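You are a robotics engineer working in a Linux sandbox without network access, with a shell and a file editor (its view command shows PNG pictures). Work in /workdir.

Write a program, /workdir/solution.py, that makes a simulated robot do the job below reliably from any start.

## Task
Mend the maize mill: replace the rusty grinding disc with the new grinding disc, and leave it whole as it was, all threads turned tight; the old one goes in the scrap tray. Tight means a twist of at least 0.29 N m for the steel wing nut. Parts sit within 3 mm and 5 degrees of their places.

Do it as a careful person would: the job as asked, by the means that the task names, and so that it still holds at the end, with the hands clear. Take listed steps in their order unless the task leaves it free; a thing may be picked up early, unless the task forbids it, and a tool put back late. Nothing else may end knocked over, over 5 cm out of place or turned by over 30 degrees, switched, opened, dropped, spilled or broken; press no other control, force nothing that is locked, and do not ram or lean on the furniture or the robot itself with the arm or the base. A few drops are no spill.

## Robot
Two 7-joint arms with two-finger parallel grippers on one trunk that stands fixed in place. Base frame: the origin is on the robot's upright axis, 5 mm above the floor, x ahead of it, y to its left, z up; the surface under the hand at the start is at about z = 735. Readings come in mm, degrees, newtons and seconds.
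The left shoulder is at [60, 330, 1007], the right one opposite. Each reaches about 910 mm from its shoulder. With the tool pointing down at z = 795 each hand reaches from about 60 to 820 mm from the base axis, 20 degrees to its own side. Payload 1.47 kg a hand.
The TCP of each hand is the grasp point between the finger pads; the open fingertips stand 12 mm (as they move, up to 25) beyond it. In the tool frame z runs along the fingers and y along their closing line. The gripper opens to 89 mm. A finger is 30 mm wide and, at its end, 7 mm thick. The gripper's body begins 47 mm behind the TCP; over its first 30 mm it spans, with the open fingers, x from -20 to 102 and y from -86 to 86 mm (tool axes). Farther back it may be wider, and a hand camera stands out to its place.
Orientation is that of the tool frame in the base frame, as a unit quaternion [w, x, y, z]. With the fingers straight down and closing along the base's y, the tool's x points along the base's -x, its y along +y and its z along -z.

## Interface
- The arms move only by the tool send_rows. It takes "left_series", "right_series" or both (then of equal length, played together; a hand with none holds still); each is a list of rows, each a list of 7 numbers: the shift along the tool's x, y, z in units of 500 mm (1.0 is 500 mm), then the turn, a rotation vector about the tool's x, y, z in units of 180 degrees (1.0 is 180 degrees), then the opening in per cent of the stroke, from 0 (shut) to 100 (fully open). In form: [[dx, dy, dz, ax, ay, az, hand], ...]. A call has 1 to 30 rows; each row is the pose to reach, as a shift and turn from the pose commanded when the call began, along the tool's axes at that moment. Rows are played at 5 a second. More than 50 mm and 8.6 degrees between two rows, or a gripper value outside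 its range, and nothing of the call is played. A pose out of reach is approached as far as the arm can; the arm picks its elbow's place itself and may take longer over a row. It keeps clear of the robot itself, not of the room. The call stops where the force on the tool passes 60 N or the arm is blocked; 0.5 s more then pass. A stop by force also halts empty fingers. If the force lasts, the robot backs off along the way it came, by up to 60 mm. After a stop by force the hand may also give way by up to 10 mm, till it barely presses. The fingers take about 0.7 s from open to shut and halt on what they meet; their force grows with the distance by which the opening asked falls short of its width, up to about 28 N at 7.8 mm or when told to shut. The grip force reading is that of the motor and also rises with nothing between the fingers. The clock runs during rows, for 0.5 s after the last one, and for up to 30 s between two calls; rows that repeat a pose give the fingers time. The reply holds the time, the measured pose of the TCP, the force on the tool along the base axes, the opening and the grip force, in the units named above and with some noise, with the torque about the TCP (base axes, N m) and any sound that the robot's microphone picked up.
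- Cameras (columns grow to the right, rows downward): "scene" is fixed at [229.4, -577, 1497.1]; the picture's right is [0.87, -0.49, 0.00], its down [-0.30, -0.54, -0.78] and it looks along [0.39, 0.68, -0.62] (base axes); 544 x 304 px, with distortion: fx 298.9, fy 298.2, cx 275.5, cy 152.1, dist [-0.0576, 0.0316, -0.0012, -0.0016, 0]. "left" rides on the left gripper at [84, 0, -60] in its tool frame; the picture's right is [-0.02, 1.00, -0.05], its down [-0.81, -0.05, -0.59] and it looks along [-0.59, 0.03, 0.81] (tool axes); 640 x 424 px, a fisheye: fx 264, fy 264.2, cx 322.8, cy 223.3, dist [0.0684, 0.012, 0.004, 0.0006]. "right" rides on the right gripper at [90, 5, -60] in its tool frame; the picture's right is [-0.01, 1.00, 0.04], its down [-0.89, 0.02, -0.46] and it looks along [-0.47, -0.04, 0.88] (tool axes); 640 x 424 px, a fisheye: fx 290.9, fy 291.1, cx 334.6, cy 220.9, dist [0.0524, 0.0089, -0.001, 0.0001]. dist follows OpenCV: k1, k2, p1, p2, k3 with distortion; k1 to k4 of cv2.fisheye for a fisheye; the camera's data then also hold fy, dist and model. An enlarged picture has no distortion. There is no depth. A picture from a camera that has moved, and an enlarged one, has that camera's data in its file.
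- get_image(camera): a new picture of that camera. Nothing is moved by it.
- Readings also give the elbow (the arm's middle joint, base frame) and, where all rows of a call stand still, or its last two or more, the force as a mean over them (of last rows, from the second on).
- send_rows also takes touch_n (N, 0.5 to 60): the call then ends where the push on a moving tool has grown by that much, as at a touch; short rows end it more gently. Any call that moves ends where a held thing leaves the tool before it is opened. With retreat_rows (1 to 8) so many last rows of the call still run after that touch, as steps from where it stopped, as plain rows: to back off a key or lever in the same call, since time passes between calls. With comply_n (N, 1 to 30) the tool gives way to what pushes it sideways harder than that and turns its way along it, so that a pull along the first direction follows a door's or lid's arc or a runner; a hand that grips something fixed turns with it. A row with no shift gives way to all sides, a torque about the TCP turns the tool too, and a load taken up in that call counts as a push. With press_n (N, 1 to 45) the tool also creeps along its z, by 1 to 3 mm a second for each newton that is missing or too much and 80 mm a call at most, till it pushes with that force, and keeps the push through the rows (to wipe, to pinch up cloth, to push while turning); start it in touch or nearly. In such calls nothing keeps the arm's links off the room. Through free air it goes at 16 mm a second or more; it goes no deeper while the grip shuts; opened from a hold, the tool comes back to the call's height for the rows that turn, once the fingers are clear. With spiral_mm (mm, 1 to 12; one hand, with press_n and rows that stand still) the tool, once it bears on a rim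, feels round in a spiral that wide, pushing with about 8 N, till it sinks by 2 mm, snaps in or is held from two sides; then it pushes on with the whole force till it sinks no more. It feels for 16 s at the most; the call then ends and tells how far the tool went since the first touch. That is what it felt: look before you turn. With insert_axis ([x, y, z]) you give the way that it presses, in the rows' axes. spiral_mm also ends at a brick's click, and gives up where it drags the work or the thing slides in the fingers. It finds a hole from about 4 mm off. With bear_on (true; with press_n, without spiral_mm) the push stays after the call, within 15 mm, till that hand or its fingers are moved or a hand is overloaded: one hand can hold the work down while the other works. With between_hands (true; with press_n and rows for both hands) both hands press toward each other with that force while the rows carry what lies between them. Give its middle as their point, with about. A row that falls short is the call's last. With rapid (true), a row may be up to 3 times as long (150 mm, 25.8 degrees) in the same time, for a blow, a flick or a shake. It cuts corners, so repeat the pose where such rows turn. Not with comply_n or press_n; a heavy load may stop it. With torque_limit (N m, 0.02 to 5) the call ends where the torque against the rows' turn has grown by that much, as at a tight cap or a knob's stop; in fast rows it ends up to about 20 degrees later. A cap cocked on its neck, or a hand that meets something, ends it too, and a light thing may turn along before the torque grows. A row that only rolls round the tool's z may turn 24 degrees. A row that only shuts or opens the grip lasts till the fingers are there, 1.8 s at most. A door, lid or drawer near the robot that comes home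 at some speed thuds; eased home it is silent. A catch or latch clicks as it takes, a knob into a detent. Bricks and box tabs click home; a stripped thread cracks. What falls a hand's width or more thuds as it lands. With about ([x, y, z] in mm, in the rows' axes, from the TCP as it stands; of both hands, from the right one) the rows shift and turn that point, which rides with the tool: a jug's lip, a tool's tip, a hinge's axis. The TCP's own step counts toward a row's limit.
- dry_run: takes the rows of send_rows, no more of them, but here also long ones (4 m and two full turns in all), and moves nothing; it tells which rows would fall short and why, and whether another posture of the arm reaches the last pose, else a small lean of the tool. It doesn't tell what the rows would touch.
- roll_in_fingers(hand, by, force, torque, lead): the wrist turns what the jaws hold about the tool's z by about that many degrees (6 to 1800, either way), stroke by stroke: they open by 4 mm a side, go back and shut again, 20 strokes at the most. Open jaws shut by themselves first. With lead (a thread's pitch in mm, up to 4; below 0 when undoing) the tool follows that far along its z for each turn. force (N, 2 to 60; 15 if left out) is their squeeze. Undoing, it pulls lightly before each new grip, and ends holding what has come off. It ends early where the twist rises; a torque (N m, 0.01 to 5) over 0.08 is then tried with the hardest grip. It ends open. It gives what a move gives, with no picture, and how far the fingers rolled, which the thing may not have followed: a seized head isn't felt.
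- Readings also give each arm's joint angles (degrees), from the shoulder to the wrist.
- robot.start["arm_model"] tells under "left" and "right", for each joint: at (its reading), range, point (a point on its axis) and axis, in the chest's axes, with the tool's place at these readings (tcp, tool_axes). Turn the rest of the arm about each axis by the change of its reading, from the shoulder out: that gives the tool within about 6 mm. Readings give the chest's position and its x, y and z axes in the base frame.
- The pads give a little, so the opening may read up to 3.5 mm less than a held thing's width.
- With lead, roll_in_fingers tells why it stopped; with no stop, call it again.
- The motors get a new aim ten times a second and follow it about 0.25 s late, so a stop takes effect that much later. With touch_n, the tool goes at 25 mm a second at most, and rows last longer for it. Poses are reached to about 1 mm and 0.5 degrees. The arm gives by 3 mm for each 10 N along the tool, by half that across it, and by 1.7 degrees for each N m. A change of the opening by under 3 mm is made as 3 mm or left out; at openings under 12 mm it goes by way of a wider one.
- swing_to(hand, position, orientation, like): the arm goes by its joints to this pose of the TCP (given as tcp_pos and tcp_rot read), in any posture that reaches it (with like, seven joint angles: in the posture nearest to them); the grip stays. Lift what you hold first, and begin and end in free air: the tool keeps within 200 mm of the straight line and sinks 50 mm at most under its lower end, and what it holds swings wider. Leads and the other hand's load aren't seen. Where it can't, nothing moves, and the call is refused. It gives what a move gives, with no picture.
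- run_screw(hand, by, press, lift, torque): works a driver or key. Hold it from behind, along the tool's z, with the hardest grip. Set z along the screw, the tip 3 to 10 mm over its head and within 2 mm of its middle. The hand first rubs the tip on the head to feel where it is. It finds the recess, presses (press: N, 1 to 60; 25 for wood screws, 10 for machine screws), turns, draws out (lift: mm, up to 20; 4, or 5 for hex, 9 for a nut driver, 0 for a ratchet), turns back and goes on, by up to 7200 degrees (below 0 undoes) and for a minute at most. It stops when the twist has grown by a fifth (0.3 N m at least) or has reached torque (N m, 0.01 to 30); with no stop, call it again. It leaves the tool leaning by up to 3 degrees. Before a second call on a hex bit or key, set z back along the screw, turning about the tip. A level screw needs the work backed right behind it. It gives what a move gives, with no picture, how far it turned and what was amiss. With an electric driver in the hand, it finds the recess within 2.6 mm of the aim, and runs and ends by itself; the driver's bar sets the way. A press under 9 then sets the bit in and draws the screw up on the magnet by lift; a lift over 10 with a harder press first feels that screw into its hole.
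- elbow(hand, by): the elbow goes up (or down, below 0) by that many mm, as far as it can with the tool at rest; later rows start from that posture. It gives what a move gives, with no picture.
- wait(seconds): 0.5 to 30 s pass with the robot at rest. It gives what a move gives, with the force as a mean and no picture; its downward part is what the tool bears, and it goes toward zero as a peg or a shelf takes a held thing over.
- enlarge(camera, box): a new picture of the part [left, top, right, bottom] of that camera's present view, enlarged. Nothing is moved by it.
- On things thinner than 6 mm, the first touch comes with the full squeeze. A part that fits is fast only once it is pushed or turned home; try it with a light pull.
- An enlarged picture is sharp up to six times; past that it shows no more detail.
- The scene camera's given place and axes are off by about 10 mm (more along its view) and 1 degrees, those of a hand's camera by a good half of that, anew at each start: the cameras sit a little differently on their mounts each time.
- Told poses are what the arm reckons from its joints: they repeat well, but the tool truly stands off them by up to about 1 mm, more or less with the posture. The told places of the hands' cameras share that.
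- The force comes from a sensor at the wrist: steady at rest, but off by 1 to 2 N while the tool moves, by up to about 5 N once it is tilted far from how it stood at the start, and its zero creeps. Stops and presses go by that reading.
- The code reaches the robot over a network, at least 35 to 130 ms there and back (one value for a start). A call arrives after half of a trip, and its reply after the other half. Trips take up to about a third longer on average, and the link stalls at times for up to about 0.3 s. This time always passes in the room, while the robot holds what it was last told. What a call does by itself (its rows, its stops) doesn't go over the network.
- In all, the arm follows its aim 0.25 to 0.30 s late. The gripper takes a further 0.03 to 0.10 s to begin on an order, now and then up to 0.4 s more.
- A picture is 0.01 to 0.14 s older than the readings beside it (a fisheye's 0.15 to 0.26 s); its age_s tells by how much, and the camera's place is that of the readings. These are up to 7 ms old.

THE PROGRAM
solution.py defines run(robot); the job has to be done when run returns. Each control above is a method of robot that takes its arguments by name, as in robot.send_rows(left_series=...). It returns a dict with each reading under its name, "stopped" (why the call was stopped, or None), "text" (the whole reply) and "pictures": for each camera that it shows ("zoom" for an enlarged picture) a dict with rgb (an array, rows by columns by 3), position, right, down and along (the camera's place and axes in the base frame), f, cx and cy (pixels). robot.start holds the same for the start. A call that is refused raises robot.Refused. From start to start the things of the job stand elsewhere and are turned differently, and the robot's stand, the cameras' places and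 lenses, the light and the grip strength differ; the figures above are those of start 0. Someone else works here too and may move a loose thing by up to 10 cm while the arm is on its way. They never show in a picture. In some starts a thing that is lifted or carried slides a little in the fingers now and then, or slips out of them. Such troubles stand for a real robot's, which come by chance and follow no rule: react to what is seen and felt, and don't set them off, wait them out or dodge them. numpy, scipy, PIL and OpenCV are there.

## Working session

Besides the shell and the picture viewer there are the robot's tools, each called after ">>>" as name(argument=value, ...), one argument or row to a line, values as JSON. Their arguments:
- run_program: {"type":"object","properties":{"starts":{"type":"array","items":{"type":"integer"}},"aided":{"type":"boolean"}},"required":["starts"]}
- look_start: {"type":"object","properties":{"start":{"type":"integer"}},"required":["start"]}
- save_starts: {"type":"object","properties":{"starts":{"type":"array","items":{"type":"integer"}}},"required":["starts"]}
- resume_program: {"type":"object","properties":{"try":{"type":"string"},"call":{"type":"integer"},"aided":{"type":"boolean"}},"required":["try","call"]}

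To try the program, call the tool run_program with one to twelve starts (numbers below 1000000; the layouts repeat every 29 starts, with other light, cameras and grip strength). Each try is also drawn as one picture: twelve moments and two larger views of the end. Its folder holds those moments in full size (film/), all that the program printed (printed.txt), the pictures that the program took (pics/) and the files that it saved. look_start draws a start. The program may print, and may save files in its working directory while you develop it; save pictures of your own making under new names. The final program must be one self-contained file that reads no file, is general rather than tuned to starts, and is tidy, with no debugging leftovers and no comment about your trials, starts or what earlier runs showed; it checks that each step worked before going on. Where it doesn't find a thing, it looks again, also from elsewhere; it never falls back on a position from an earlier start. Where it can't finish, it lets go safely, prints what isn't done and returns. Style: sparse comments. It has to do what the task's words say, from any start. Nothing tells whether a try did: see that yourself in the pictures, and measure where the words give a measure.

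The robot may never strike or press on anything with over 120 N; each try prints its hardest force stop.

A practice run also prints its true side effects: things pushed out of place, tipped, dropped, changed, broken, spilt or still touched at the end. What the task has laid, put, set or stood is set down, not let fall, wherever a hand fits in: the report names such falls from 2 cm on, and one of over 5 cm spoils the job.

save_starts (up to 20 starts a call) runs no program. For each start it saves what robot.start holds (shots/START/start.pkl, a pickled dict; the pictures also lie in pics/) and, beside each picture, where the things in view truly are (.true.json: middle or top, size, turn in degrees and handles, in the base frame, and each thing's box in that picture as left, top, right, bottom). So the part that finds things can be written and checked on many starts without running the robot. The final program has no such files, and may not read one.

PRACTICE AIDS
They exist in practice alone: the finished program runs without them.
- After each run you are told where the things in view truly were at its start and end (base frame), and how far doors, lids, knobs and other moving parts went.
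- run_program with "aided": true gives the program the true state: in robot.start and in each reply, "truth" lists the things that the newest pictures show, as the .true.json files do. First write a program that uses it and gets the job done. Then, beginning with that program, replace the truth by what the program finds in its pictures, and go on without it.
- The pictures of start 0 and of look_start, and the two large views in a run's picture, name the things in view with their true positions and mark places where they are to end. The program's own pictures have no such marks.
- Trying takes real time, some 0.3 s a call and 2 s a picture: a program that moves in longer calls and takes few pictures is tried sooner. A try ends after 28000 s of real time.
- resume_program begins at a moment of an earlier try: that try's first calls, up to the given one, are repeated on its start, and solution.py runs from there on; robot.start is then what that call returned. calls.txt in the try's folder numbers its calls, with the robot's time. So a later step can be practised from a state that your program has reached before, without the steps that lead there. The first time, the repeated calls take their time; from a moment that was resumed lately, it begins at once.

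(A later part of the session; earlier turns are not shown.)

View /workdir/dev/s.jpg

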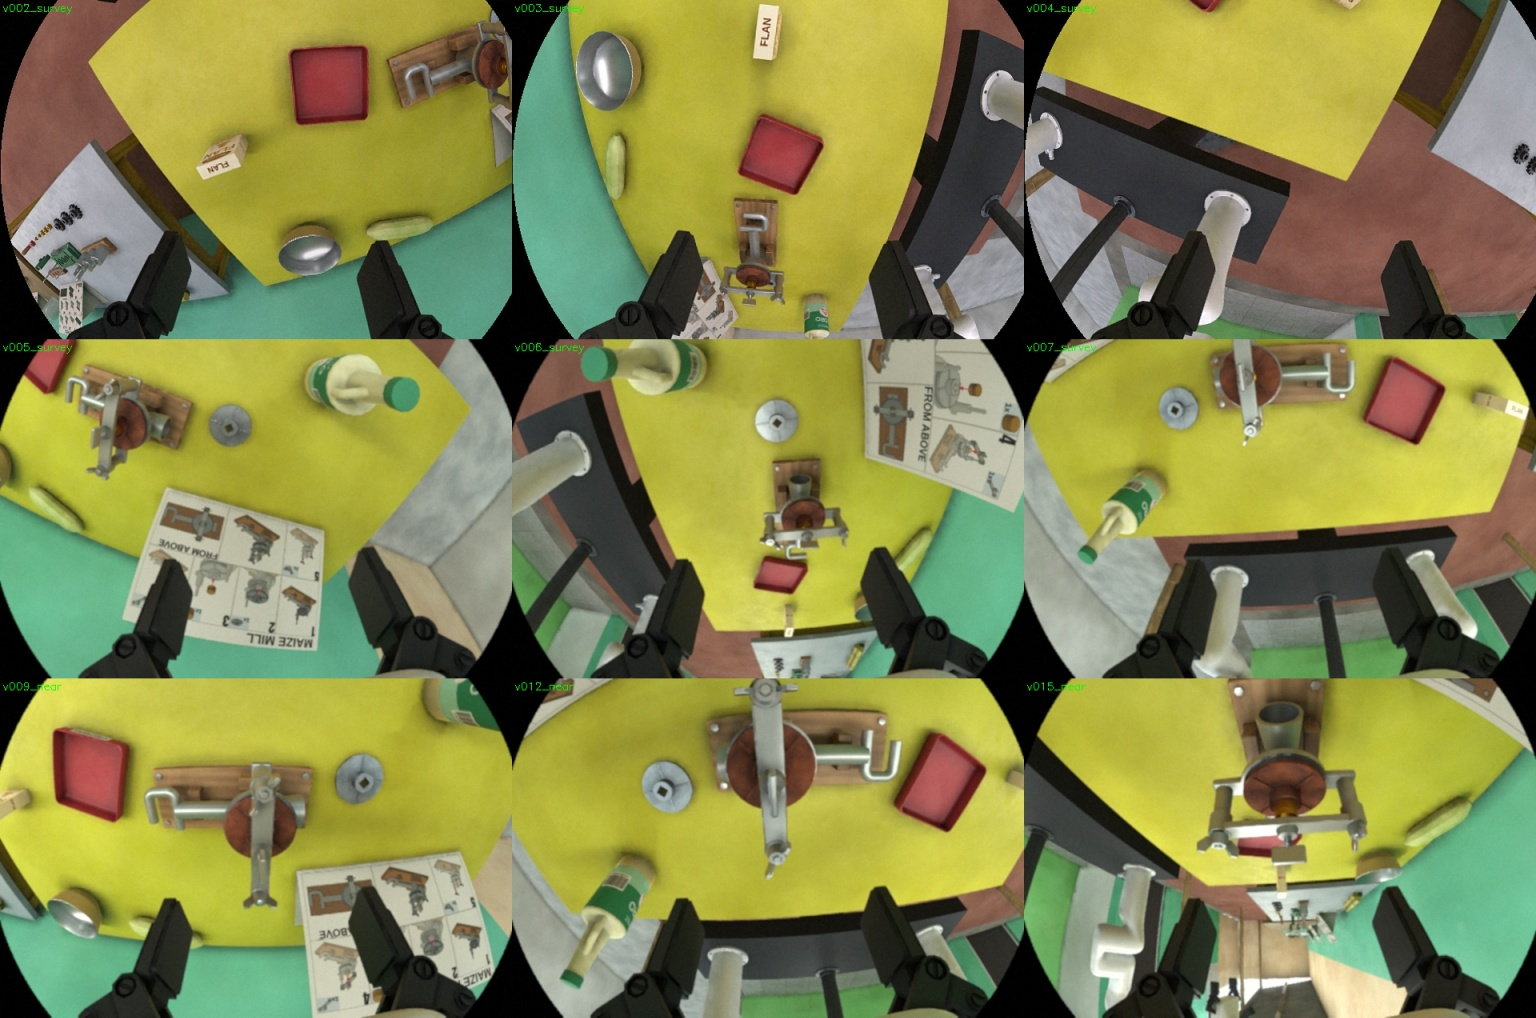

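```bash
cd /workdir && ls . src dev runs && cat src/a_head.py src/b_arm.py
```

```text
.:
dev
pics
runs
shots
solution.py
src
start0

dev:
G.json
X.json
base.py
cal.py
cal2.py
cal3.py
dbg.py
geo.py
geofit.py
lib.py
reach.py
s.jpg
sheet.py
summ.py
t1.py
t2.py

runs:
003_start0
004_start24
005_start24
006_start24
007_start0
007_start1
007_start11
007_start13
007_start16
007_start2
007_start20
007_start22
007_start28
007_start3
007_start39
007_start8

src:
a_head.py
b_arm.py
c_vision.py
d_models.py
e_table.py
"""Replace the rusty grinding disc of the maize mill.

Parts are found by fitting edge models to pictures from the hand cameras. The left hand
takes the mill apart and rebuilds it; the right hand serves the scrap tray.
Lengths are in mm, angles in degrees. Part dimensions are those of a mill of scale 1.
"""
import cv2
import numpy as np
from scipy import ndimage
from scipy.spatial import ConvexHull
from scipy.spatial.transform import Rotation

UP = np.array([0., 0., 1.])
DOWN = np.diag([-1., 1., -1.])
STROKE = 88.7


class Trouble(Exception):
    pass


def vec(*v):
    return np.array(v, float)


def unit(v):
    return v / np.maximum(np.linalg.norm(v, axis=-1, keepdims=True), 1e-9)


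def rot(v):
    return cv2.Rodrigues(np.radians(np.asarray(v, float)))[0]


def rotvec(R):
    return np.degrees(Rotation.from_matrix(R).as_rotvec())


def rot_z(a):
    return rot([0, 0, a])


def heading(v):
    return float(np.degrees(np.arctan2(v[1], v[0])))


def wrap(a, period=360.):
    return (a + period / 2) % period - period / 2


class Pose:
    def __init__(self, p=(0, 0, 0), R=None):
        self.p = np.array(p, float)
        self.R = np.eye(3) if R is None else R

    def __mul__(self, other):
        return Pose(self.p + self.R @ other.p, self.R @ other.R)

    def __call__(self, points):
        return np.asarray(points, float) @ self.R.T + self.p

    def inv(self):
        return Pose(-self.R.T @ self.p, self.R.T)

    def shifted(self, d):
        return Pose(self.p + d, self.R)

    def raised(self, h):
        return self.shifted(h * UP)

    def at_height(self, z):
        return self.raised(z - self.p[2])

    @property
    def yaw(self):
        return heading(self.R[:, 0])

    @property
    def tilt(self):
        return float(np.degrees(np.arccos(np.clip(self.R[2, 2], -1, 1))))


def upright(p, yaw):
    return Pose(p, rot_z(yaw))


# ---------------------------------------------------------------- arms

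def tip_reach(width):
    """How far the fingertips stand beyond the TCP at this opening."""
    return float(np.sqrt(55 ** 2 - (35.47 - (STROKE - width) / 2) ** 2) - 30.04)


def tool_rotation(yaw, lean=(0, 0, 0)):
    return rot(lean) @ rot_z(yaw) @ DOWN


def split_rotation(R):
    """Yaw and lean (a level rotation vector) of a tool rotation."""
    axis = np.cross(-UP, R[:, 2])
    lean = unit(axis) * np.degrees(np.arctan2(np.linalg.norm(axis), -R[2, 2]))
    return heading((rot(-lean) @ R @ DOWN)[:, 0]), lean


class Arm:
    def __init__(self, robot, side):
        self.robot, self.side = robot, side
        self.sign = 1 if side == 'left' else -1
        self.shoulder = vec(*robot.start['arm_model'][side]['point'][0]) + robot.start['chest position']
        self.read(robot.start)
        self.aim, self.settled = self.pose, 1
        self.opening = min(self.width, STROKE)

    def read(self, reply):
        w, x, y, z = reply[self.side + '_tcp_rot']
        self.pose = Pose(reply[self.side + '_tcp_pos'], Rotation.from_quat([x, y, z, w]).as_matrix())
        self.width = reply[self.side + '_grip_width']
        self.force = vec(*reply[self.side + '_ft_force'])
        self.moment = vec(*reply[self.side + '_moment'])
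        self.joints = reply[self.side + '_joint angles']
        self.elbow = vec(*reply[self.side + '_elbow'])
        self.stopped, self.text = reply['stopped'], reply['text']

    def bearing(self, p):
        return heading(p - self.shoulder)

    def middle_yaw(self, p):
        """The tool's yaw at which the last joint is in the middle of its range."""
        return self.bearing(p) + 180 * self.sign

    def wrist_turn(self, pose):
        return wrap(split_rotation(pose.R)[0] - self.middle_yaw(pose.p))

    def wrist(self, pose):
        z = pose.R[:, 2]
        flange = pose.p - 246.8 * z
        out = flange - self.shoulder
        return flange - 76 * unit(out - z * (out @ z))

    def slack(self, pose):
        """Arm length to spare at this pose."""
        return 648.8 - float(np.linalg.norm(self.wrist(pose) - self.shoulder))

    def between(self, a, b, step=45., turn=8.):
        """Poses from a to b, turning the way the last joint allows."""
        (_, la), (_, lb) = split_rotation(a.R), split_rotation(b.R)
        ya, yb = (self.middle_yaw(c.p) + self.wrist_turn(c) for c in (a, b))
        n = max(np.linalg.norm(b.p - a.p) / step, (abs(yb - ya) + np.linalg.norm(lb - la)) / turn, 1)
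        ts = np.linspace(0, 1, int(np.ceil(n - 1e-6)) + 1)[1:]
        return [Pose(a.p + t * (b.p - a.p), tool_rotation(ya + t * (yb - ya), la + t * (lb - la))) for t in ts]

    def play(self, steps, **options):
        """Run through poses and openings; False if the motion was stopped."""
        for first in range(0, len(steps), 30):
            back, pose, rows = self.aim.inv(), self.aim, []
            for step in steps[first:first + 30]:
                if isinstance(step, Pose):
                    pose = step
                else:
                    self.opening = float(np.clip(step, 0, STROKE))
                d = back * pose
                row = np.r_[d.p / 500, rotvec(d.R) / 180, 100 * self.opening / STROKE]
                rows.append([round(float(v), 7) for v in row])
            self.read(self.robot.send_rows(**{self.side + '_series': rows}, **options))
            self.short = 'out of reach' in self.text
            if self.stopped or self.short or 'press_n' in options or 'comply_n' in options:
                self.aim, self.settled = self.pose, 0
            else:
                self.aim = pose
            if self.stopped:
                return False
        return True

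    def move(self, *goals, step=45., turn=8., hold=0, **options):
        steps, last = [], self.aim
        for goal in goals:
            if isinstance(goal, Pose):
                steps += self.between(last, goal, step, turn)
                last = goal
            else:
                steps.append(goal)
        return self.play(steps + [last] * hold, **options)

    def jaws(self, opening):
        self.play([opening])
        return self.width
```

```bash
cd /workdir && cat src/c_vision.py src/d_models.py
```

```text
# ---------------------------------------------------------------- edge models and their fit

class Shape:
    """Sharp edges, round bodies (for their outlines) and convex solids (for what they hide)."""

    def __init__(self, spacing=2.):
        self.spacing = spacing
        self.points, self.tangents = np.zeros((0, 3)), np.zeros((0, 3))
        self.cones, self.solids, self.corners = [], [], np.zeros((0, 3))

    def edge(self, points, tangents):
        self.points = np.vstack([self.points, points])
        self.tangents = np.vstack([self.tangents, np.broadcast_to(tangents, points.shape)])

    def spread(self, length, least=1):
        n = max(least, int(length / self.spacing + .37))
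        return (np.arange(n)[:, None] + .5) / n

    def line(self, a, b):
        a, b = vec(*a), vec(*b)
        self.edge(a + self.spread(np.linalg.norm(b - a)) * (b - a), unit(b - a))

    def loop(self, corners):
        for a, b in zip(corners, np.roll(corners, 1, 0)):
            self.line(a, b)

    def circle(self, r, z, x=0.):
        a = 2 * np.pi * self.spread(2 * np.pi * r, 24)
        self.edge(np.c_[x + r * np.cos(a), r * np.sin(a), z + 0 * a], np.c_[-np.sin(a), np.cos(a), 0 * a])

    def solid(self, corners):
        self.corners = np.vstack([self.corners, corners])
        self.solids.append(np.unique(np.round(ConvexHull(corners).equations, 4), axis=0))

    def cone(self, r0, z0, r1, z1, x=0., rims=(True, True)):
        for r, z, wanted in ((r0, z0, rims[0]), (r1, z1, rims[1])):
            if wanted:
                self.circle(r, z, x)
        self.cones.append((x, r0, z0, r1, z1))
        a = np.arange(20) * np.pi / 10
        self.solid(np.vstack([np.c_[x + r * np.cos(a), r * np.sin(a), z + 0 * a] for r, z in ((r0, z0), (r1, z1))]))

    def prism(self, face, depth, edges=True):
        face = np.array(face, float)
        if edges:
            self.loop(face)
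            self.loop(face + depth)
            for p in face:
                self.line(p, p + depth)
        self.solid(np.vstack([face, face + depth]))

    def box(self, xs, ys, zs, edges=True):
        face = [(xs[i], ys[j], zs[0]) for i, j in ((0, 0), (1, 0), (1, 1), (0, 1))]
        self.prism(face, vec(0, 0, zs[1] - zs[0]), edges)

    def edges_from(self, eye):
        points, tangents = [self.points], [self.tangents]
        for x, r0, z0, r1, z1 in self.cones:
            d = eye[:2] - (x, 0)
            cosine = (r0 + (r1 - r0) * (eye[2] - z0) / (z1 - z0)) / max(np.hypot(*d), 1e-6)
            if abs(cosine) < .95:
                for side in (-1, 1):
                    a = np.arctan2(d[1], d[0]) + side * np.arccos(cosine)
                    lo, hi = (vec(x + r * np.cos(a), r * np.sin(a), z) for r, z in ((r0, z0), (r1, z1)))
                    t = self.spread(abs(z1 - z0))
                    points.append(lo + t * (hi - lo))
                    tangents.append(unit(hi - lo) + 0 * t)
        return np.vstack(points), np.vstack(tangents)

    def hides(self, eye, points, shrink=.25):
        hidden = np.zeros(len(points), bool)
        for planes in self.solids:
            at_eye = planes[:, :3] @ eye + planes[:, 3] + shrink
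            slope = (points - eye) @ planes[:, :3].T
            t = -at_eye / np.where(np.abs(slope) < 1e-9, 1e-9, slope)
            hidden |= np.where(slope <= -1e-9, t, 0).max(1).clip(0) < np.where(slope > -1e-9, t, 1).min(1).clip(None, 1)
        return hidden


class Item:
    """A shape at a pose. play is the spread allowed in a fit: shift, turn (along axes) and size."""

    def __init__(self, shape, pose, scale=1., play=None, axes=None):
        self.shape, self.pose, self.scale = shape, pose, scale
        self.play = np.zeros(7)
        if play is not None:
            self.play[:len(play)] = play
        self.axes = np.eye(3) if axes is None else axes
        self.score = 0.

    def local(self, points):
        return self.pose.inv()(points) / self.scale

    def world(self, points):
        return self.pose(np.asarray(points) * self.scale)

    def hides(self, eye, points, shrink=.25):
        return self.shape.hides(self.local(eye), self.local(points), shrink)

    def visible_edges(self, eye, others=()):
        points, tangents = self.shape.edges_from(self.local(eye))
        keep = ~self.shape.hides(self.local(eye), points)
        points, tangents = self.world(points[keep]), tangents[keep] @ self.pose.R.T
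        keep = np.linalg.norm(np.cross(tangents, unit(points - eye)), axis=1) > .25
        for other in others:
            if other is not self:
                keep &= ~other.hides(eye, points)
        return points[keep], tangents[keep]


class View:
    """A picture of a hand camera. mount holds its shift and turn against its told place."""

    def __init__(self, picture, tool, width, mount):
        self.rgb, self.tool, self.width, self.mount = np.ascontiguousarray(picture['rgb']), tool, width, mount
        u, _, vt = np.linalg.svd(np.c_[picture['right'], picture['down'], picture['along']])
        self.told = Pose(picture['position'], u @ vt)
        self.focal = vec(picture['f'], picture.get('fy', picture['f']))
        self.centre = vec(picture['cx'], picture['cy'])
        self.lens = picture['dist'] if picture.get('model') == 'fisheye' else None
        self.size = vec(*self.rgb.shape[1::-1])
        self.smoothed = {}

    @property
    def camera(self):
        return Pose(self.told.p + self.tool.R @ self.mount[:3], rot(self.tool.R @ self.mount[3:]) @ self.told.R)

    def mount_effect(self, points, across):
        """How far points seem to move along a direction for a change of each mount term."""
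        return -np.c_[across @ self.tool.R, np.radians(np.cross(points - self.camera.p, across)) @ self.tool.R]

    def bend(self, angle):
        return angle * (1 + sum(k * angle ** (2 * i + 2) for i, k in enumerate(self.lens)))

    def pixels(self, rays):
        if self.lens is None:
            return rays[..., :2] / np.maximum(rays[..., 2:], 1e-3) * self.focal + self.centre
        off = np.maximum(np.linalg.norm(rays[..., :2], axis=-1, keepdims=True), 1e-9)
        return rays[..., :2] / off * self.bend(np.arctan2(off, rays[..., 2:])) * self.focal + self.centre

    def project(self, points):
        return self.pixels(self.camera.inv()(points))

    def rays(self, pixels):
        q = (np.asarray(pixels, float) - self.centre) / self.focal
        off = np.maximum(np.linalg.norm(q, axis=-1, keepdims=True), 1e-9)
        angles = np.linspace(0, 1.6, 200)
        angle = np.arctan(off) if self.lens is None else np.interp(off, self.bend(angles), angles)
        return np.concatenate([q / off * np.sin(angle), np.cos(angle)], -1) @ self.camera.R.T

    def on_level(self, pixels, z):
        eye, rays = self.camera.p, self.rays(pixels)
        return eye + rays * (z - eye[2]) / np.minimum(rays[..., 2:], -1e-3)

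    def inside(self, pixels, border=3):
        return np.all((pixels > border) & (pixels < self.size - 1 - border), axis=-1)

    def image(self, blur):
        """Smoothed picture on a scale where contrast hardly depends on brightness."""
        blur = float(2 ** (np.round(2 * np.log2(max(blur, 1.))) / 2))
        if blur not in self.smoothed:
            self.smoothed = {blur: np.log(cv2.GaussianBlur(self.rgb.astype(np.float32), (0, 0), .8 * blur) + 25)}
        return self.smoothed[blur], blur

    def fingers(self):
        place = Pose([0, self.width / 2, tip_reach(self.width)])
        return [Item(FINGER, self.tool * Pose(R=rot_z(a)) * place) for a in (0, 180)]


def sample(image, pixels):
    flat = pixels.reshape(-1, 2).astype(np.float32)
    grid = np.resize(flat, (-(-len(flat) // 1024), 1024, 2))
    values = cv2.remap(image, grid, None, cv2.INTER_LINEAR, borderMode=cv2.BORDER_REPLICATE)
    return values.reshape((-1,) + image.shape[2:])[:len(flat)].reshape(pixels.shape[:-1] + image.shape[2:])


def edge_candidates(view, points, tangents, reach):
    """For each model point: the strongest picture edges across it, as offsets in mm along a direction."""
    at = view.project(points)
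    keep = view.inside(at)
    points, tangents, at = points[keep], tangents[keep], at[keep]
    if len(points) < 3:
        return None
    across = unit(np.cross(tangents, points - view.camera.p))
    along = unit(view.project(points + .1 * tangents) - at)
    normal = np.c_[-along[:, 1], along[:, 0]]
    gain = np.sum((view.project(points + .1 * across) - at) * normal, 1) / .1
    density = float(np.median(np.abs(gain)))
    image, step = view.image(max(reach * density / 16, .2 * density))
    n = int(np.ceil(reach * density / step)) + 3
    line = at[:, None] + step * np.arange(-n, n + 1)[None, :, None] * normal[:, None]
    profile = sum(sample(image, line + k * step * along[:, None]) for k in (-1.5, 0, 1.5)) / 3
    slope = np.linalg.norm(profile[:, 2:] - profile[:, :-2], axis=2)
    lo, mid, hi = slope[:, :-2], slope[:, 1:-1], slope[:, 2:]
    offset = np.arange(2 - n, n - 1) + .5 * (lo - hi) / np.minimum(lo - 2 * mid + hi, -1e-9)
    strength = np.where((mid > lo) & (mid >= hi), mid ** 2 / (mid ** 2 + .1 ** 2), 0)
    best = np.argsort(-strength, 1)[:, :5]
    offset, strength = np.take_along_axis(offset, best, 1).clip(-n, n), np.take_along_axis(strength, best, 1)
    return points, across, offset * step / gain[:, None], strength, np.full(len(points), step / density)


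def match_weights(offset, strength, shift, spread):
    """Soft choice among each point's candidate edges: the offset aimed at and the trust in it."""
    near = strength * np.exp(-.5 * ((offset - shift[:, None]) / spread[:, None]) ** 2)
    total = near.sum(1)
    return (near * offset).sum(1) / np.maximum(total, 1e-12), total / (total + .15), near.max(1)


def fit(items, views, reaches=(6, 3, 1.5), around=(), calibrate=False):
    """Move the items (and, to calibrate, the camera mount) till their edges lie on the pictures' edges."""
    mount = views[0].mount
    play = np.concatenate([i.play for i in items] + [vec(5, 5, 5, .8, .8, .8) * calibrate])
    free = play > 0
    moved = np.r_[np.zeros(7 * len(items)), mount]
    for reach in reaches:
        blocks = []
        for view in views:
            eye, fingers = view.camera.p, view.fingers()
            scene = [*items, *around, *fingers]
            for k, item in enumerate(items + fingers * calibrate):
                found = edge_candidates(view, *item.visible_edges(eye, scene), reach)
                if found is None:
                    continue
                points, across = found[:2]
                J = np.zeros((len(points), len(play)))
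                if k < len(items):
                    arm = points - item.pose.p
                    J[:, 7 * k:7 * k + 7] = np.c_[across @ item.axes, np.radians(np.cross(arm, across)) @ item.axes,
                                                  np.sum(arm * across, 1)]
                J[:, -6:] = view.mount_effect(points, across)
                blocks.append((J[:, free], *found[2:], np.full(len(points), k)))
        for item in items:
            item.score = 0.
        if not blocks:
            break
        J, offset, strength, grain, owner = (np.concatenate(b) for b in zip(*blocks))
        change = np.zeros(free.sum())
        for width in np.geomspace(.5, .15, 10) * reach:
            spread = np.maximum(width, .7 * grain)
            goal, trust, _ = match_weights(offset, strength, J @ change, spread)
            weight = trust / (3 * spread) ** 2
            change = np.linalg.solve((J.T * weight) @ J + np.diag(play[free] ** -2.),
                                     (J.T * weight) @ goal - moved[free] / play[free] ** 2)
        support = match_weights(offset, strength, J @ change, np.maximum(.4, grain))[2]
        step = np.zeros(len(play))
        step[free] = change
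        moved += step
        mount += step[-6:]
        for k, item in enumerate(items):
            d = step[7 * k:7 * k + 7]
            item.pose = Pose(item.pose.p + item.axes @ d[:3], rot(item.axes @ d[3:6]) @ item.pose.R)
            item.scale *= 1 + d[6]
            item.score = float(support[owner == k].sum() / (np.sum(owner == k) + 10))
    return items[0] if items else None


def best_fit(guesses, views, reaches=(6, 3), around=()):
    """The guess that fits best after each has been fitted roughly and the best three finely."""
    rough = sorted((fit([g], views, reaches, around) for g in guesses), key=lambda g: -g.score)
    return max((fit([g], views, (3, 1.5, 1), around) for g in rough[:3]), key=lambda g: g.score)


def calibrate_on_fingers(views):
    """Set the camera's mount from where the dark fingers show in its pictures."""
    mount = views[0].mount
    shifts = np.mgrid[-18:19:2, -18:19:2, -18:19:2].reshape(3, -1).T.astype(float)
    contrast = np.zeros(len(shifts))
    for view in views:
        grey = np.log(cv2.GaussianBlur(view.rgb.max(2).astype(np.float32), (0, 0), 3).clip(25, 110))
        camera = view.camera
        for finger in view.fingers():
            points, tangents = finger.visible_edges(camera.p)
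            out = unit(np.cross(tangents, points - camera.p))
            out *= np.sign(np.sum(out * (points - finger.world([0, 4, -20])), 1))[:, None]
            for side in (-1, 1):
                rays = camera.inv()(points + 1.5 * side * out) - (shifts @ view.tool.R.T @ camera.R)[:, None]
                contrast += side * sample(grey, view.pixels(rays)).sum(1)
    mount[:3] += shifts[contrast.argmax()]
    fit([], views, (3, 2, 1.2, 1), calibrate=True)


# ---------------------------------------------------------------- the parts

STUD_X, STUD_TOP, PIN_TOP = 68., 176.8, 142.8
DISC_SEAT, CUP_SEAT, BRIDGE_SEAT, NUT_SEAT = 111.85, 133.85, 140., 162.
PITCH, THREAD_LENGTH = 1.25, 8.8


def finger_shape():
    s = Shape(1.5)
    s.line((-15, .13, -4), (-15, .13, -32))
    s.line((-11, .13, -.6), (11, .13, -.6))
    s.line((16, 7.03, -4), (16, 7.03, -12))
    s.line((8, 14, -14), (8, 14, -34))
    s.spacing = .4
    s.line((14.8, 2.7, -.65), (14.8, 6.3, -.65))
    s.box((-15, 15), (.3, 6.8), (-45, -1), False)
    s.box((-7.5, 7.5), (6, 13.5), (-70, -12), False)
    return s


def mill_shape():
    s = Shape()
    s.cone(44.95, 106.9, 44.95, 111.75)
    s.cone(48, 99.9, 48, 106.9)
    for side in (-1, 1):
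        s.box((side * 40, side * 79.3), (-11.4, 11.4), (96, 103.6))
        s.cone(9.35, 103.6, 9.35, BRIDGE_SEAT, side * STUD_X)
        s.cone(3.95, BRIDGE_SEAT, 3.95, 175.5, side * STUD_X)
        s.circle(3, STUD_TOP, side * STUD_X)
    s.box((-7, 7), (-7, 7), (111.75, 130.1))
    s.cone(4.8, 130.1, 4.8, 141)
    s.circle(3.6, PIN_TOP)
    return s


def disc_shape():
    s = Shape()
    s.cone(44.95, 0, 44.95, 5)
    s.cone(17, 6.5, 17, 22)
    for a in range(45, 360, 90):
        for y in (-1.7, 1.7):
            s.line(rot_z(a) @ (19, y, 7.8), rot_z(a) @ (40.5, y, 7.8))
    s.spacing = .6
    for z in (0, 22):
        s.loop([rot_z(a) @ (7.5, 7.5, z) for a in range(0, 360, 90)])
    return s


def cup_shape():
    s = Shape(1.)
    s.cone(11.93, 0, 11.93, 15.75)
    s.cone(11.93, 15.75, 6, 18.4, rims=(False, False))
    s.circle(11.93, 9.85)
    s.circle(5.4, 0)
    return s


def bridge_shape():
    s = Shape()
    for side in (-1, 1):
        s.cone(11.88, 0, 11.88, 22, side * STUD_X)
        for z in (0, 22):
            s.circle(4.5, z, side * STUD_X)
        for z in (14.1, 20.8):
            s.line((-60, side * 10.83, z), (60, side * 10.83, z))
    s.box((-62, 62), (-10.83, 10.83), (14.1, 20.8), False)
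    s.cone(10.9, 22, 9, 29.2)
    s.cone(3.9, 29.2, 3.9, 40.8, rims=(False, False))
    s.box((-15.6, 15.6), (-2.85, 2.85), (40.8, 56.3))
    return s


def nut_shape():
    s = Shape(1.)
    s.cone(9.5, 0, 7.55, 11)
    for z in (0, 11):
        s.circle(4.4, z)
    wing = (8.5, .3), (20.6, 10.7), (19.9, 19.5), (13, 19.6), (6.9, 10.4)
    for side in (-1, 1):
        s.prism([(side * r, -1.83, z) for r, z in wing], vec(0, 3.66, 0))
    return s


FINGER, MILL, DISC, CUP = finger_shape(), mill_shape(), disc_shape(), cup_shape()
BRIDGE, NUT = bridge_shape(), nut_shape()


def stack_shape(*layers):
    """The mill with parts on its axis, each given as (shape, height)."""
    s = Shape()
    for shape, z in ((MILL, 0),) + layers:
        s.edge(shape.points + z * UP, shape.tangents)
        s.cones += [(x, r0, z0 + z, r1, z1 + z) for x, r0, z0, r1, z1 in shape.cones]
        s.solids += [np.c_[p[:, :3], p[:, 3] - z * p[:, 2]] for p in shape.solids]
    return s


WHOLE_MILL = stack_shape((DISC, DISC_SEAT), (CUP, CUP_SEAT), (BRIDGE, BRIDGE_SEAT))
```

```bash
cd /workdir && cat src/e_table.py dev/lib.py dev/t1.py dev/t2.py dev/dbg.py dev/summ.py
```

```text
# ---------------------------------------------------------------- the table and what stands on it

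CORNER, EXTENT = vec(200, -660), vec(800, 1440)
TABLE_GUESS = 738.


def level_grid(cell, z):
    x, y = np.meshgrid(*(c + np.arange(0, e, cell) for c, e in zip(CORNER, EXTENT)), indexing='ij')
    return np.stack([x, y, np.full(x.shape, z)], -1)


def hues(view):
    """Red and blue against green, pixel by pixel."""
    image = np.log(cv2.GaussianBlur(view.rgb.astype(np.float32), (0, 0), .8) + 12)
    return image[..., ::2] - image[..., 1:2]


def table_pixels(view, table):
    """Mask of the pixels that show bare table: its usual colour, and free of edges."""
    spots = view.project(level_grid(16, table)[5:40, 12:70].reshape(-1, 3))
    spots = spots[view.inside(spots)]
    if len(spots) < 20:
        return np.zeros(view.rgb.shape[:2], np.float32)
    smooth = cv2.GaussianBlur(view.rgb.astype(np.float32), (0, 0), 1) + 5
    shares = smooth / smooth.sum(2, keepdims=True)
    colours = sample(shares, spots)
    usual = np.median(colours, 0)
    for radius in (.1, .05, .03):
        weights = np.exp(-np.sum((colours - usual) ** 2, 1) / radius ** 2) + 1e-12
        usual = weights @ colours / weights.sum()
    off = np.linalg.norm(shares - usual, axis=2)
    slope = np.linalg.norm(np.gradient(np.log(smooth + 35), axis=(0, 1)), axis=(0, 3))
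    labels, n = ndimage.label(ndimage.binary_opening((off < .07) & (slope < .04), iterations=2))
    index = np.arange(1, n + 1)
    good = (ndimage.mean(off, labels, index) < .035) & (np.bincount(labels.ravel())[1:] > 150)
    return np.r_[False, good][labels].astype(np.float32)


def peaks(values, cell, apart, count):
    """Table positions of the highest local maxima of a map."""
    values, found = values.copy(), []
    for _ in range(count):
        i, j = np.unravel_index(values.argmax(), values.shape)
        if values[i, j] <= 0:
            break
        found.append(CORNER + cell * vec(i, j))
        cv2.circle(values, (int(j), int(i)), int(apart / cell), 0, -1)
    return found


def spot_response(image, inner, outer):
    """Mean within the inner radius less the mean in a ring around it (in cells)."""
    n = int(outer[1]) + 1
    r = np.hypot(*np.mgrid[-n:n + 1, -n:n + 1])
    core, ring = r <= inner, (r >= outer[0]) & (r <= outer[1])
    return cv2.filter2D(image.astype(np.float32), -1, core / core.sum() - ring / ring.sum())


def red_spots(views, z, low, high, inner, outer):
    """Places at height z where the views agree on a spot of a redness between low and high."""
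    grid = level_grid(4, z)
    votes, seen = 0, .5
    for view in views:
        red, pixels = hues(view)[..., 0], view.project(grid)
        inside = view.inside(pixels)
        votes = votes + inside * sample(((red > low) & (red < high)).astype(np.float32), pixels)
        seen = seen + inside
    response = spot_response(votes / seen, inner / 4, vec(*outer) / 4)
    return peaks((response - .12) * (grid[..., 0] > 330), 4, 60, 4)


class TableMap:
    """What may be occupied above the table: all that no view shows against bare table."""
    CELL, LAYERS = 8., 37

    def __init__(self, views, table):
        self.table = table
        masks = [table_pixels(view, table) for view in views]

        def occupied(points):
            result = np.ones(len(points), bool)
            for view, mask in zip(views, masks):
                if result.any():
                    pixels = view.project(points[result])
                    result[result] = ~(view.inside(pixels) & (sample(mask, pixels) > .5))
            return result

        fine = level_grid(2, table + 4)
        self.footprint = occupied(fine.reshape(-1, 3)).reshape(fine.shape[:2])
        grid = level_grid(self.CELL, table)
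        self.cells = np.zeros(grid.shape[:2] + (self.LAYERS + 12,), bool)
        below = ndimage.binary_opening(self.footprint, iterations=2)[::4, ::4] & (grid[..., 0] > 290)
        for k in range(self.LAYERS):
            below = ndimage.binary_dilation(below) & (grid[..., 0] > 290)
            below[below] = occupied(grid[below] + UP * self.CELL * (k + .5))
            self.cells[..., k] = below

    def spots(self, inner, outer, count=6):
        """Places where something of about this size stands free."""
        response = spot_response(self.footprint, inner / 2, vec(*outer) / 2)
        return peaks(response - .3, 2, 2 * inner + 10, count)
import sys,glob,pickle,cv2,numpy as np
sys.path.insert(0,'/workdir/dev')
from sheet import sheet
np.set_printoptions(suppress=True, precision=2, linewidth=200)
def load(f):
    d=pickle.load(open(f,'rb')); d['rgb']=cv2.imdecode(d['rgb'],1); d['name']=f.split('/')[-1][:-4]; return d
def loadall(run,pat='*'):
    return [load(f) for f in sorted(glob.glob(f'/workdir/runs/{run}*/v???_{pat}.pkl'))]
def show(ds,cols=3,scale=1,out='/workdir/dev/s.jpg'):
    sheet([d['rgb'][...,::-1] for d in ds],out,cols,scale,[d['name'] for d in ds])
def src(*names):
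    ns={}
    for n in names:
        f=glob.glob(f'/workdir/src/{n}_*.py')[0]; exec(compile(open(f).read(),f,'exec'),ns)
    return ns
def overlay(view,items,around=(),zoom=1,fing=True,crop=None):
    im=cv2.resize(view.rgb[...,::-1],None,fx=zoom,fy=zoom,interpolation=cv2.INTER_CUBIC); F=view.fingers()
    cols=[(0,255,0),(255,0,255),(0,0,255),(255,255,0),(255,0,0),(0,255,255)]
    for k,it in enumerate(list(items)+(F if fing else [])):
        p,_=it.visible_edges(view.camera.p,[*items,*around,*F])
        for u in (view.project(p)+.5)*zoom-.5:
            if np.abs(u).max()<5000: cv2.circle(im,(int(u[0]*16),int(u[1]*16)),10,cols[k%6],-1,cv2.LINE_AA,4)
    if crop is not None:
        u=(view.project(np.array(crop[0],float))+.5)*zoom; im=cv2.getRectSubPix(im,(crop[1],crop[1]),(float(round(u[0]))+.5,float(round(u[1]))+.5))
    return im
from lib import *
import time
globals().update(src('a','b','c','d'))
ref={0:[10.27,3.04,-3.72,.75,-.13,.19],1:[.41,-3.33,12.28,.28,1.04,.49],3:[-7.33,-.21,7.76,.21,-.09,.6],8:[1.6,3.05,-3.21,.26,-.03,-.41],11:[4.29,5.39,-2.6,.66,.09,-.12],13:[3.58,-.08,2.09,.13,-.19,-.21],16:[-.26,4.04,2.86,-.53,-.14,.73],20:[1.63,-3.35,4.92,.09,-.09,-.26],22:[3.94,.99,7.58,-.26,-.7,.03],28:[-3.34,-.63,-1.89,-.13,-.11,.79],39:[1.82,10.41,-2.36,.18,-.44,.35]}
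def mk(d,m): return View(d,Pose(d['tool_p'],d['tool_R']),88.7 if d['width']>87.5 else d['width'],m)
if __name__=='__main__':
  for st in ref:
    ds=[load(f) for f in sorted(glob.glob(f'../runs/007_start{st}/v*_fing.pkl'))]
    m=np.zeros(6); t=time.time(); calibrate_on_fingers([mk(d,m) for d in (ds[0],ds[2])]); print(st,m-ref[st],round(time.time()-t,2))
  ds=[load(f) for f in sorted(glob.glob(f'../runs/007_start13/v*.pkl')) if 'surv' in f or 'near' in f][2:]
  show(ds,3,.8)
from t1 import *
import os; os.chdir('/workdir')
from summ import truth
ims=[];ms=[]
for st in ref:
    fs=sorted(glob.glob(f'runs/007_start{st}/v*.pkl')); mt={'left':np.array(ref[st]),'right':np.zeros(6)}
    ds=[load(f) for f in fs if 'surv' in f or 'near' in f]; V=[mk(d,mt[d['side']]) for d in ds]
    calibrate_on_fingers([V[1],V[2]])
    T=truth(st); g=lambda n:np.array([t.get('centre',t.get('top')) for t in T if n in t['name']][0][:2]); tz=[t for t in T if 'new' in t['name']][0]['foot_top_z'][0]
    t0=time.time(); M=TableMap(V,tz); t1=time.time()-t0
    def col(p): 
        c=np.array([sample(hues(v),v.project(np.array([p])))[0] for v in V[:8] if v.inside(v.project(np.array(p)))]); return np.median(c,0)
    print(st,'%.1f'%t1,'rust',col([*g('rusty')+[0,-30],tz+118]),'tray',col([*g('scrap'),tz+3]),'board',col([*g('rusty')+[-35,-100],tz+15]),'tab',col([350,0,tz]),[np.round(np.linalg.norm(p-g('rusty'))).item() for p in red_spots(V[:8],738+117,.55,9,42,(55,70))],[np.round(np.linalg.norm(p-g('scrap'))).item() for p in red_spots(V[:8],738+10,.6,9,70,(110,125))],[np.round(np.linalg.norm(p-g('new'))).item() for p in M.spots(42,(52,60))])
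    H=(M.cells*np.arange(1,M.cells.shape[2]+1)).max(2); im=cv2.applyColorMap(cv2.resize((H*6.8).astype(np.uint8),None,fx=4,fy=4,interpolation=0),cv2.COLORMAP_JET); im[~M.footprint]//=2
    ims.append(cv2.resize(im[::-1,::-1],None,fx=.7,fy=.7,interpolation=cv2.INTER_AREA))
sheet(ims,'dev/s.jpg',3,1,[str(s) for s in ref])

import pickle
np.set_printoptions(suppress=True, precision=2, linewidth=200)
def extra(t): return [l for l in t.split('\n') if not l.startswith(('left_', 'right_', 'chest', 'time', 'left joints', 'right joints'))]
def say(a, t):
    print(t, a.pose.p, 'res', a.pose.p - a.aim.p, rotvec(a.pose.R @ a.aim.R.T), 'w', a.width, 'f', a.force, 'm', a.moment, 'q4,7', a.joints[3], a.joints[6], a.stopped, extra(a.text), a.text.split('\n')[0])
NSNAP = [0]
def snap(a, tag, target=None, half=None):
    r = a.robot
    if target is None:
        o = r.get_image(camera=a.side); p = o['pictures'][a.side]
    else:
        c = a.cam0; T = a.pose * a.cam0_pose
        v = T.inv()(target); th = np.arctan2(np.hypot(v[0], v[1]), v[2]); th *= 1 + c['dist'][0] * th ** 2
        u = unit(v[:2]) * th * c['f'] + [c['cx'], c['cy']]; h = max(50, c['f'] * np.arctan(half / np.linalg.norm(v)))
        o = r.enlarge(camera=a.side, box=[int(max(0, u[0] - h)), int(max(0, u[1] - h)), int(min(640, u[0] + h)), int(min(424, u[1] + h))]); p = o['pictures']['zoom']
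    d = dict(p); d['rgb'] = cv2.imencode('.png', p['rgb'])[1]
    d.update(tool_p=a.pose.p, tool_R=a.pose.R, width=a.width, side=a.side, truth=o.get('truth'), keys=[k for k in o])
    pickle.dump(d, open(f'v{NSNAP[0]:03d}_{tag}.pkl', 'wb')); NSNAP[0] += 1
    return o
def initcam(a):
    c = a.robot.get_image(camera=a.side)['pictures'][a.side]
    a.cam0 = c; a.cam0_pose = a.pose.inv() * Pose(c['position'], np.c_[c['right'], c['down'], c['along']])
def tr(o): return [(t['name'][:7], t['centre'], t['yaw'], t['tilt']) for t in o['truth'] if 'centre' in t]
import json,pickle,sys
def truth(s):
    T={}
    for c in ('scene','left','right'):
        for t in json.load(open(f'shots/{s}/pics/000_{c}.true.json'))['things']:
            k=(t['name'],tuple(t.get('centre',t.get('top'))))
            T[k]=t
    return list(T.values())
if __name__=='__main__':
  for s in range(40):
    d=pickle.load(open(f'shots/{s}/start.pkl','rb'))
    print(s,d['left_tcp_pos'],d['right_tcp_pos'],d['pictures']['scene']['position'])
    print('   ',' | '.join(f"{t['name'][:7]} {[int(v) for v in t.get('centre',t.get('top'))]} {[int(v) for v in t['size']]} {int(t['yaw'])}{'T%d'%t['tilt'] if t.get('tilt') else ''}".replace(', ',',') for t in truth(s)))
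```

```bash
cd /workdir/dev && sed -i "s/src('a','b','c','d')/src('a','b','c','d','e')/" t1.py && time python t2.py
```

```text
0 0.7 rust [ 0.56 -0.34] tray [ 0.82 -0.01] board [ 0.3  -0.28] tab [ 0.2  -0.47] [288.0, 169.0] [8.0, 67.0, 56.0, 65.0] [10.0, 250.0, 213.0, 517.0, 683.0, 189.0]
1 0.7 rust [ 0.26 -0.46] tray [ 0.69 -0.2 ] board [ 0.18 -0.42] tab [ 0.16 -0.65] [341.0] [6.0, 55.0, 65.0, 58.0] [3.0, 266.0, 748.0, 143.0, 452.0, 360.0]
3 0.7 rust [ 0.26 -0.21] tray [ 0.65 -0.04] board [ 0.08 -0.23] tab [ 0.16 -0.32] [249.0] [18.0, 73.0, 50.0, 49.0] [7.0, 189.0, 292.0, 573.0, 177.0, 644.0]
8 0.7 rust [ 0.45 -0.51] tray [ 0.79 -0.45] board [ 0.25 -0.45] tab [ 0.05 -0.64] [280.0, 163.0, 283.0] [4.0, 65.0, 58.0, 63.0] [5.0, 365.0, 243.0, 688.0, 620.0, 193.0]
11 0.7 rust [ 0.45 -0.34] tray [ 0.76 -0.11] board [ 0.23 -0.29] tab [ 0.11 -0.85] [283.0, 343.0, 223.0] [9.0, 54.0, 68.0, 67.0] [5.0, 230.0, 526.0, 590.0, 671.0, 398.0]
13 0.7 rust [ 0.5  -0.27] tray [ 0.87 -0.  ] board [ 0.24 -0.32] tab [ 0.03 -0.98] [308.0, 202.0] [7.0, 54.0, 64.0, 57.0] [1.0, 208.0, 620.0, 706.0, 1020.0, 233.0]
16 0.7 rust [ 0.49 -0.24] tray [ 0.76 -0.05] board [ 0.26 -0.29] tab [ 0.12 -0.51] [283.0, 147.0, 343.0] [5.0, 56.0, 60.0, 66.0] [5.0, 237.0, 579.0, 611.0, 190.0, 520.0]
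20 0.7 rust [ 0.26 -0.35] tray [ 0.79 -0.23] board [ 0.23 -0.37] tab [ 0.26 -0.54] [362.0, 206.0] [7.0, 54.0, 66.0, 64.0] [8.0, 799.0, 941.0, 527.0, 739.0, 1073.0]
22 0.7 rust [ 0.52 -0.33] tray [ 0.87 -0.06] board [ 0.24 -0.25] tab [ 0.27 -0.59] [295.0, 166.0] [3.0, 58.0, 64.0, 62.0] [4.0, 765.0, 539.0, 266.0, 645.0, 204.0]
28 0.7 rust [ 0.43 -0.37] tray [ 0.65 -0.15] board [ 0.2  -0.31] tab [ 0.07 -0.63] [345.0, 203.0, 284.0] [12.0, 51.0, 63.0, 71.0] [3.0, 503.0, 366.0, 698.0, 319.0, 168.0]
39 0.7 rust [ 0.42 -0.3 ] tray [ 0.76 -0.11] board [ 0.18 -0.32] tab [ 0.   -0.61] [184.0, 288.0] [7.0, 68.0, 60.0, 53.0] [2.0, 743.0, 716.0, 184.0, 235.0, 651.0]
real	0m13.685s
user	0m14.711s
sys	0m0.712s
```

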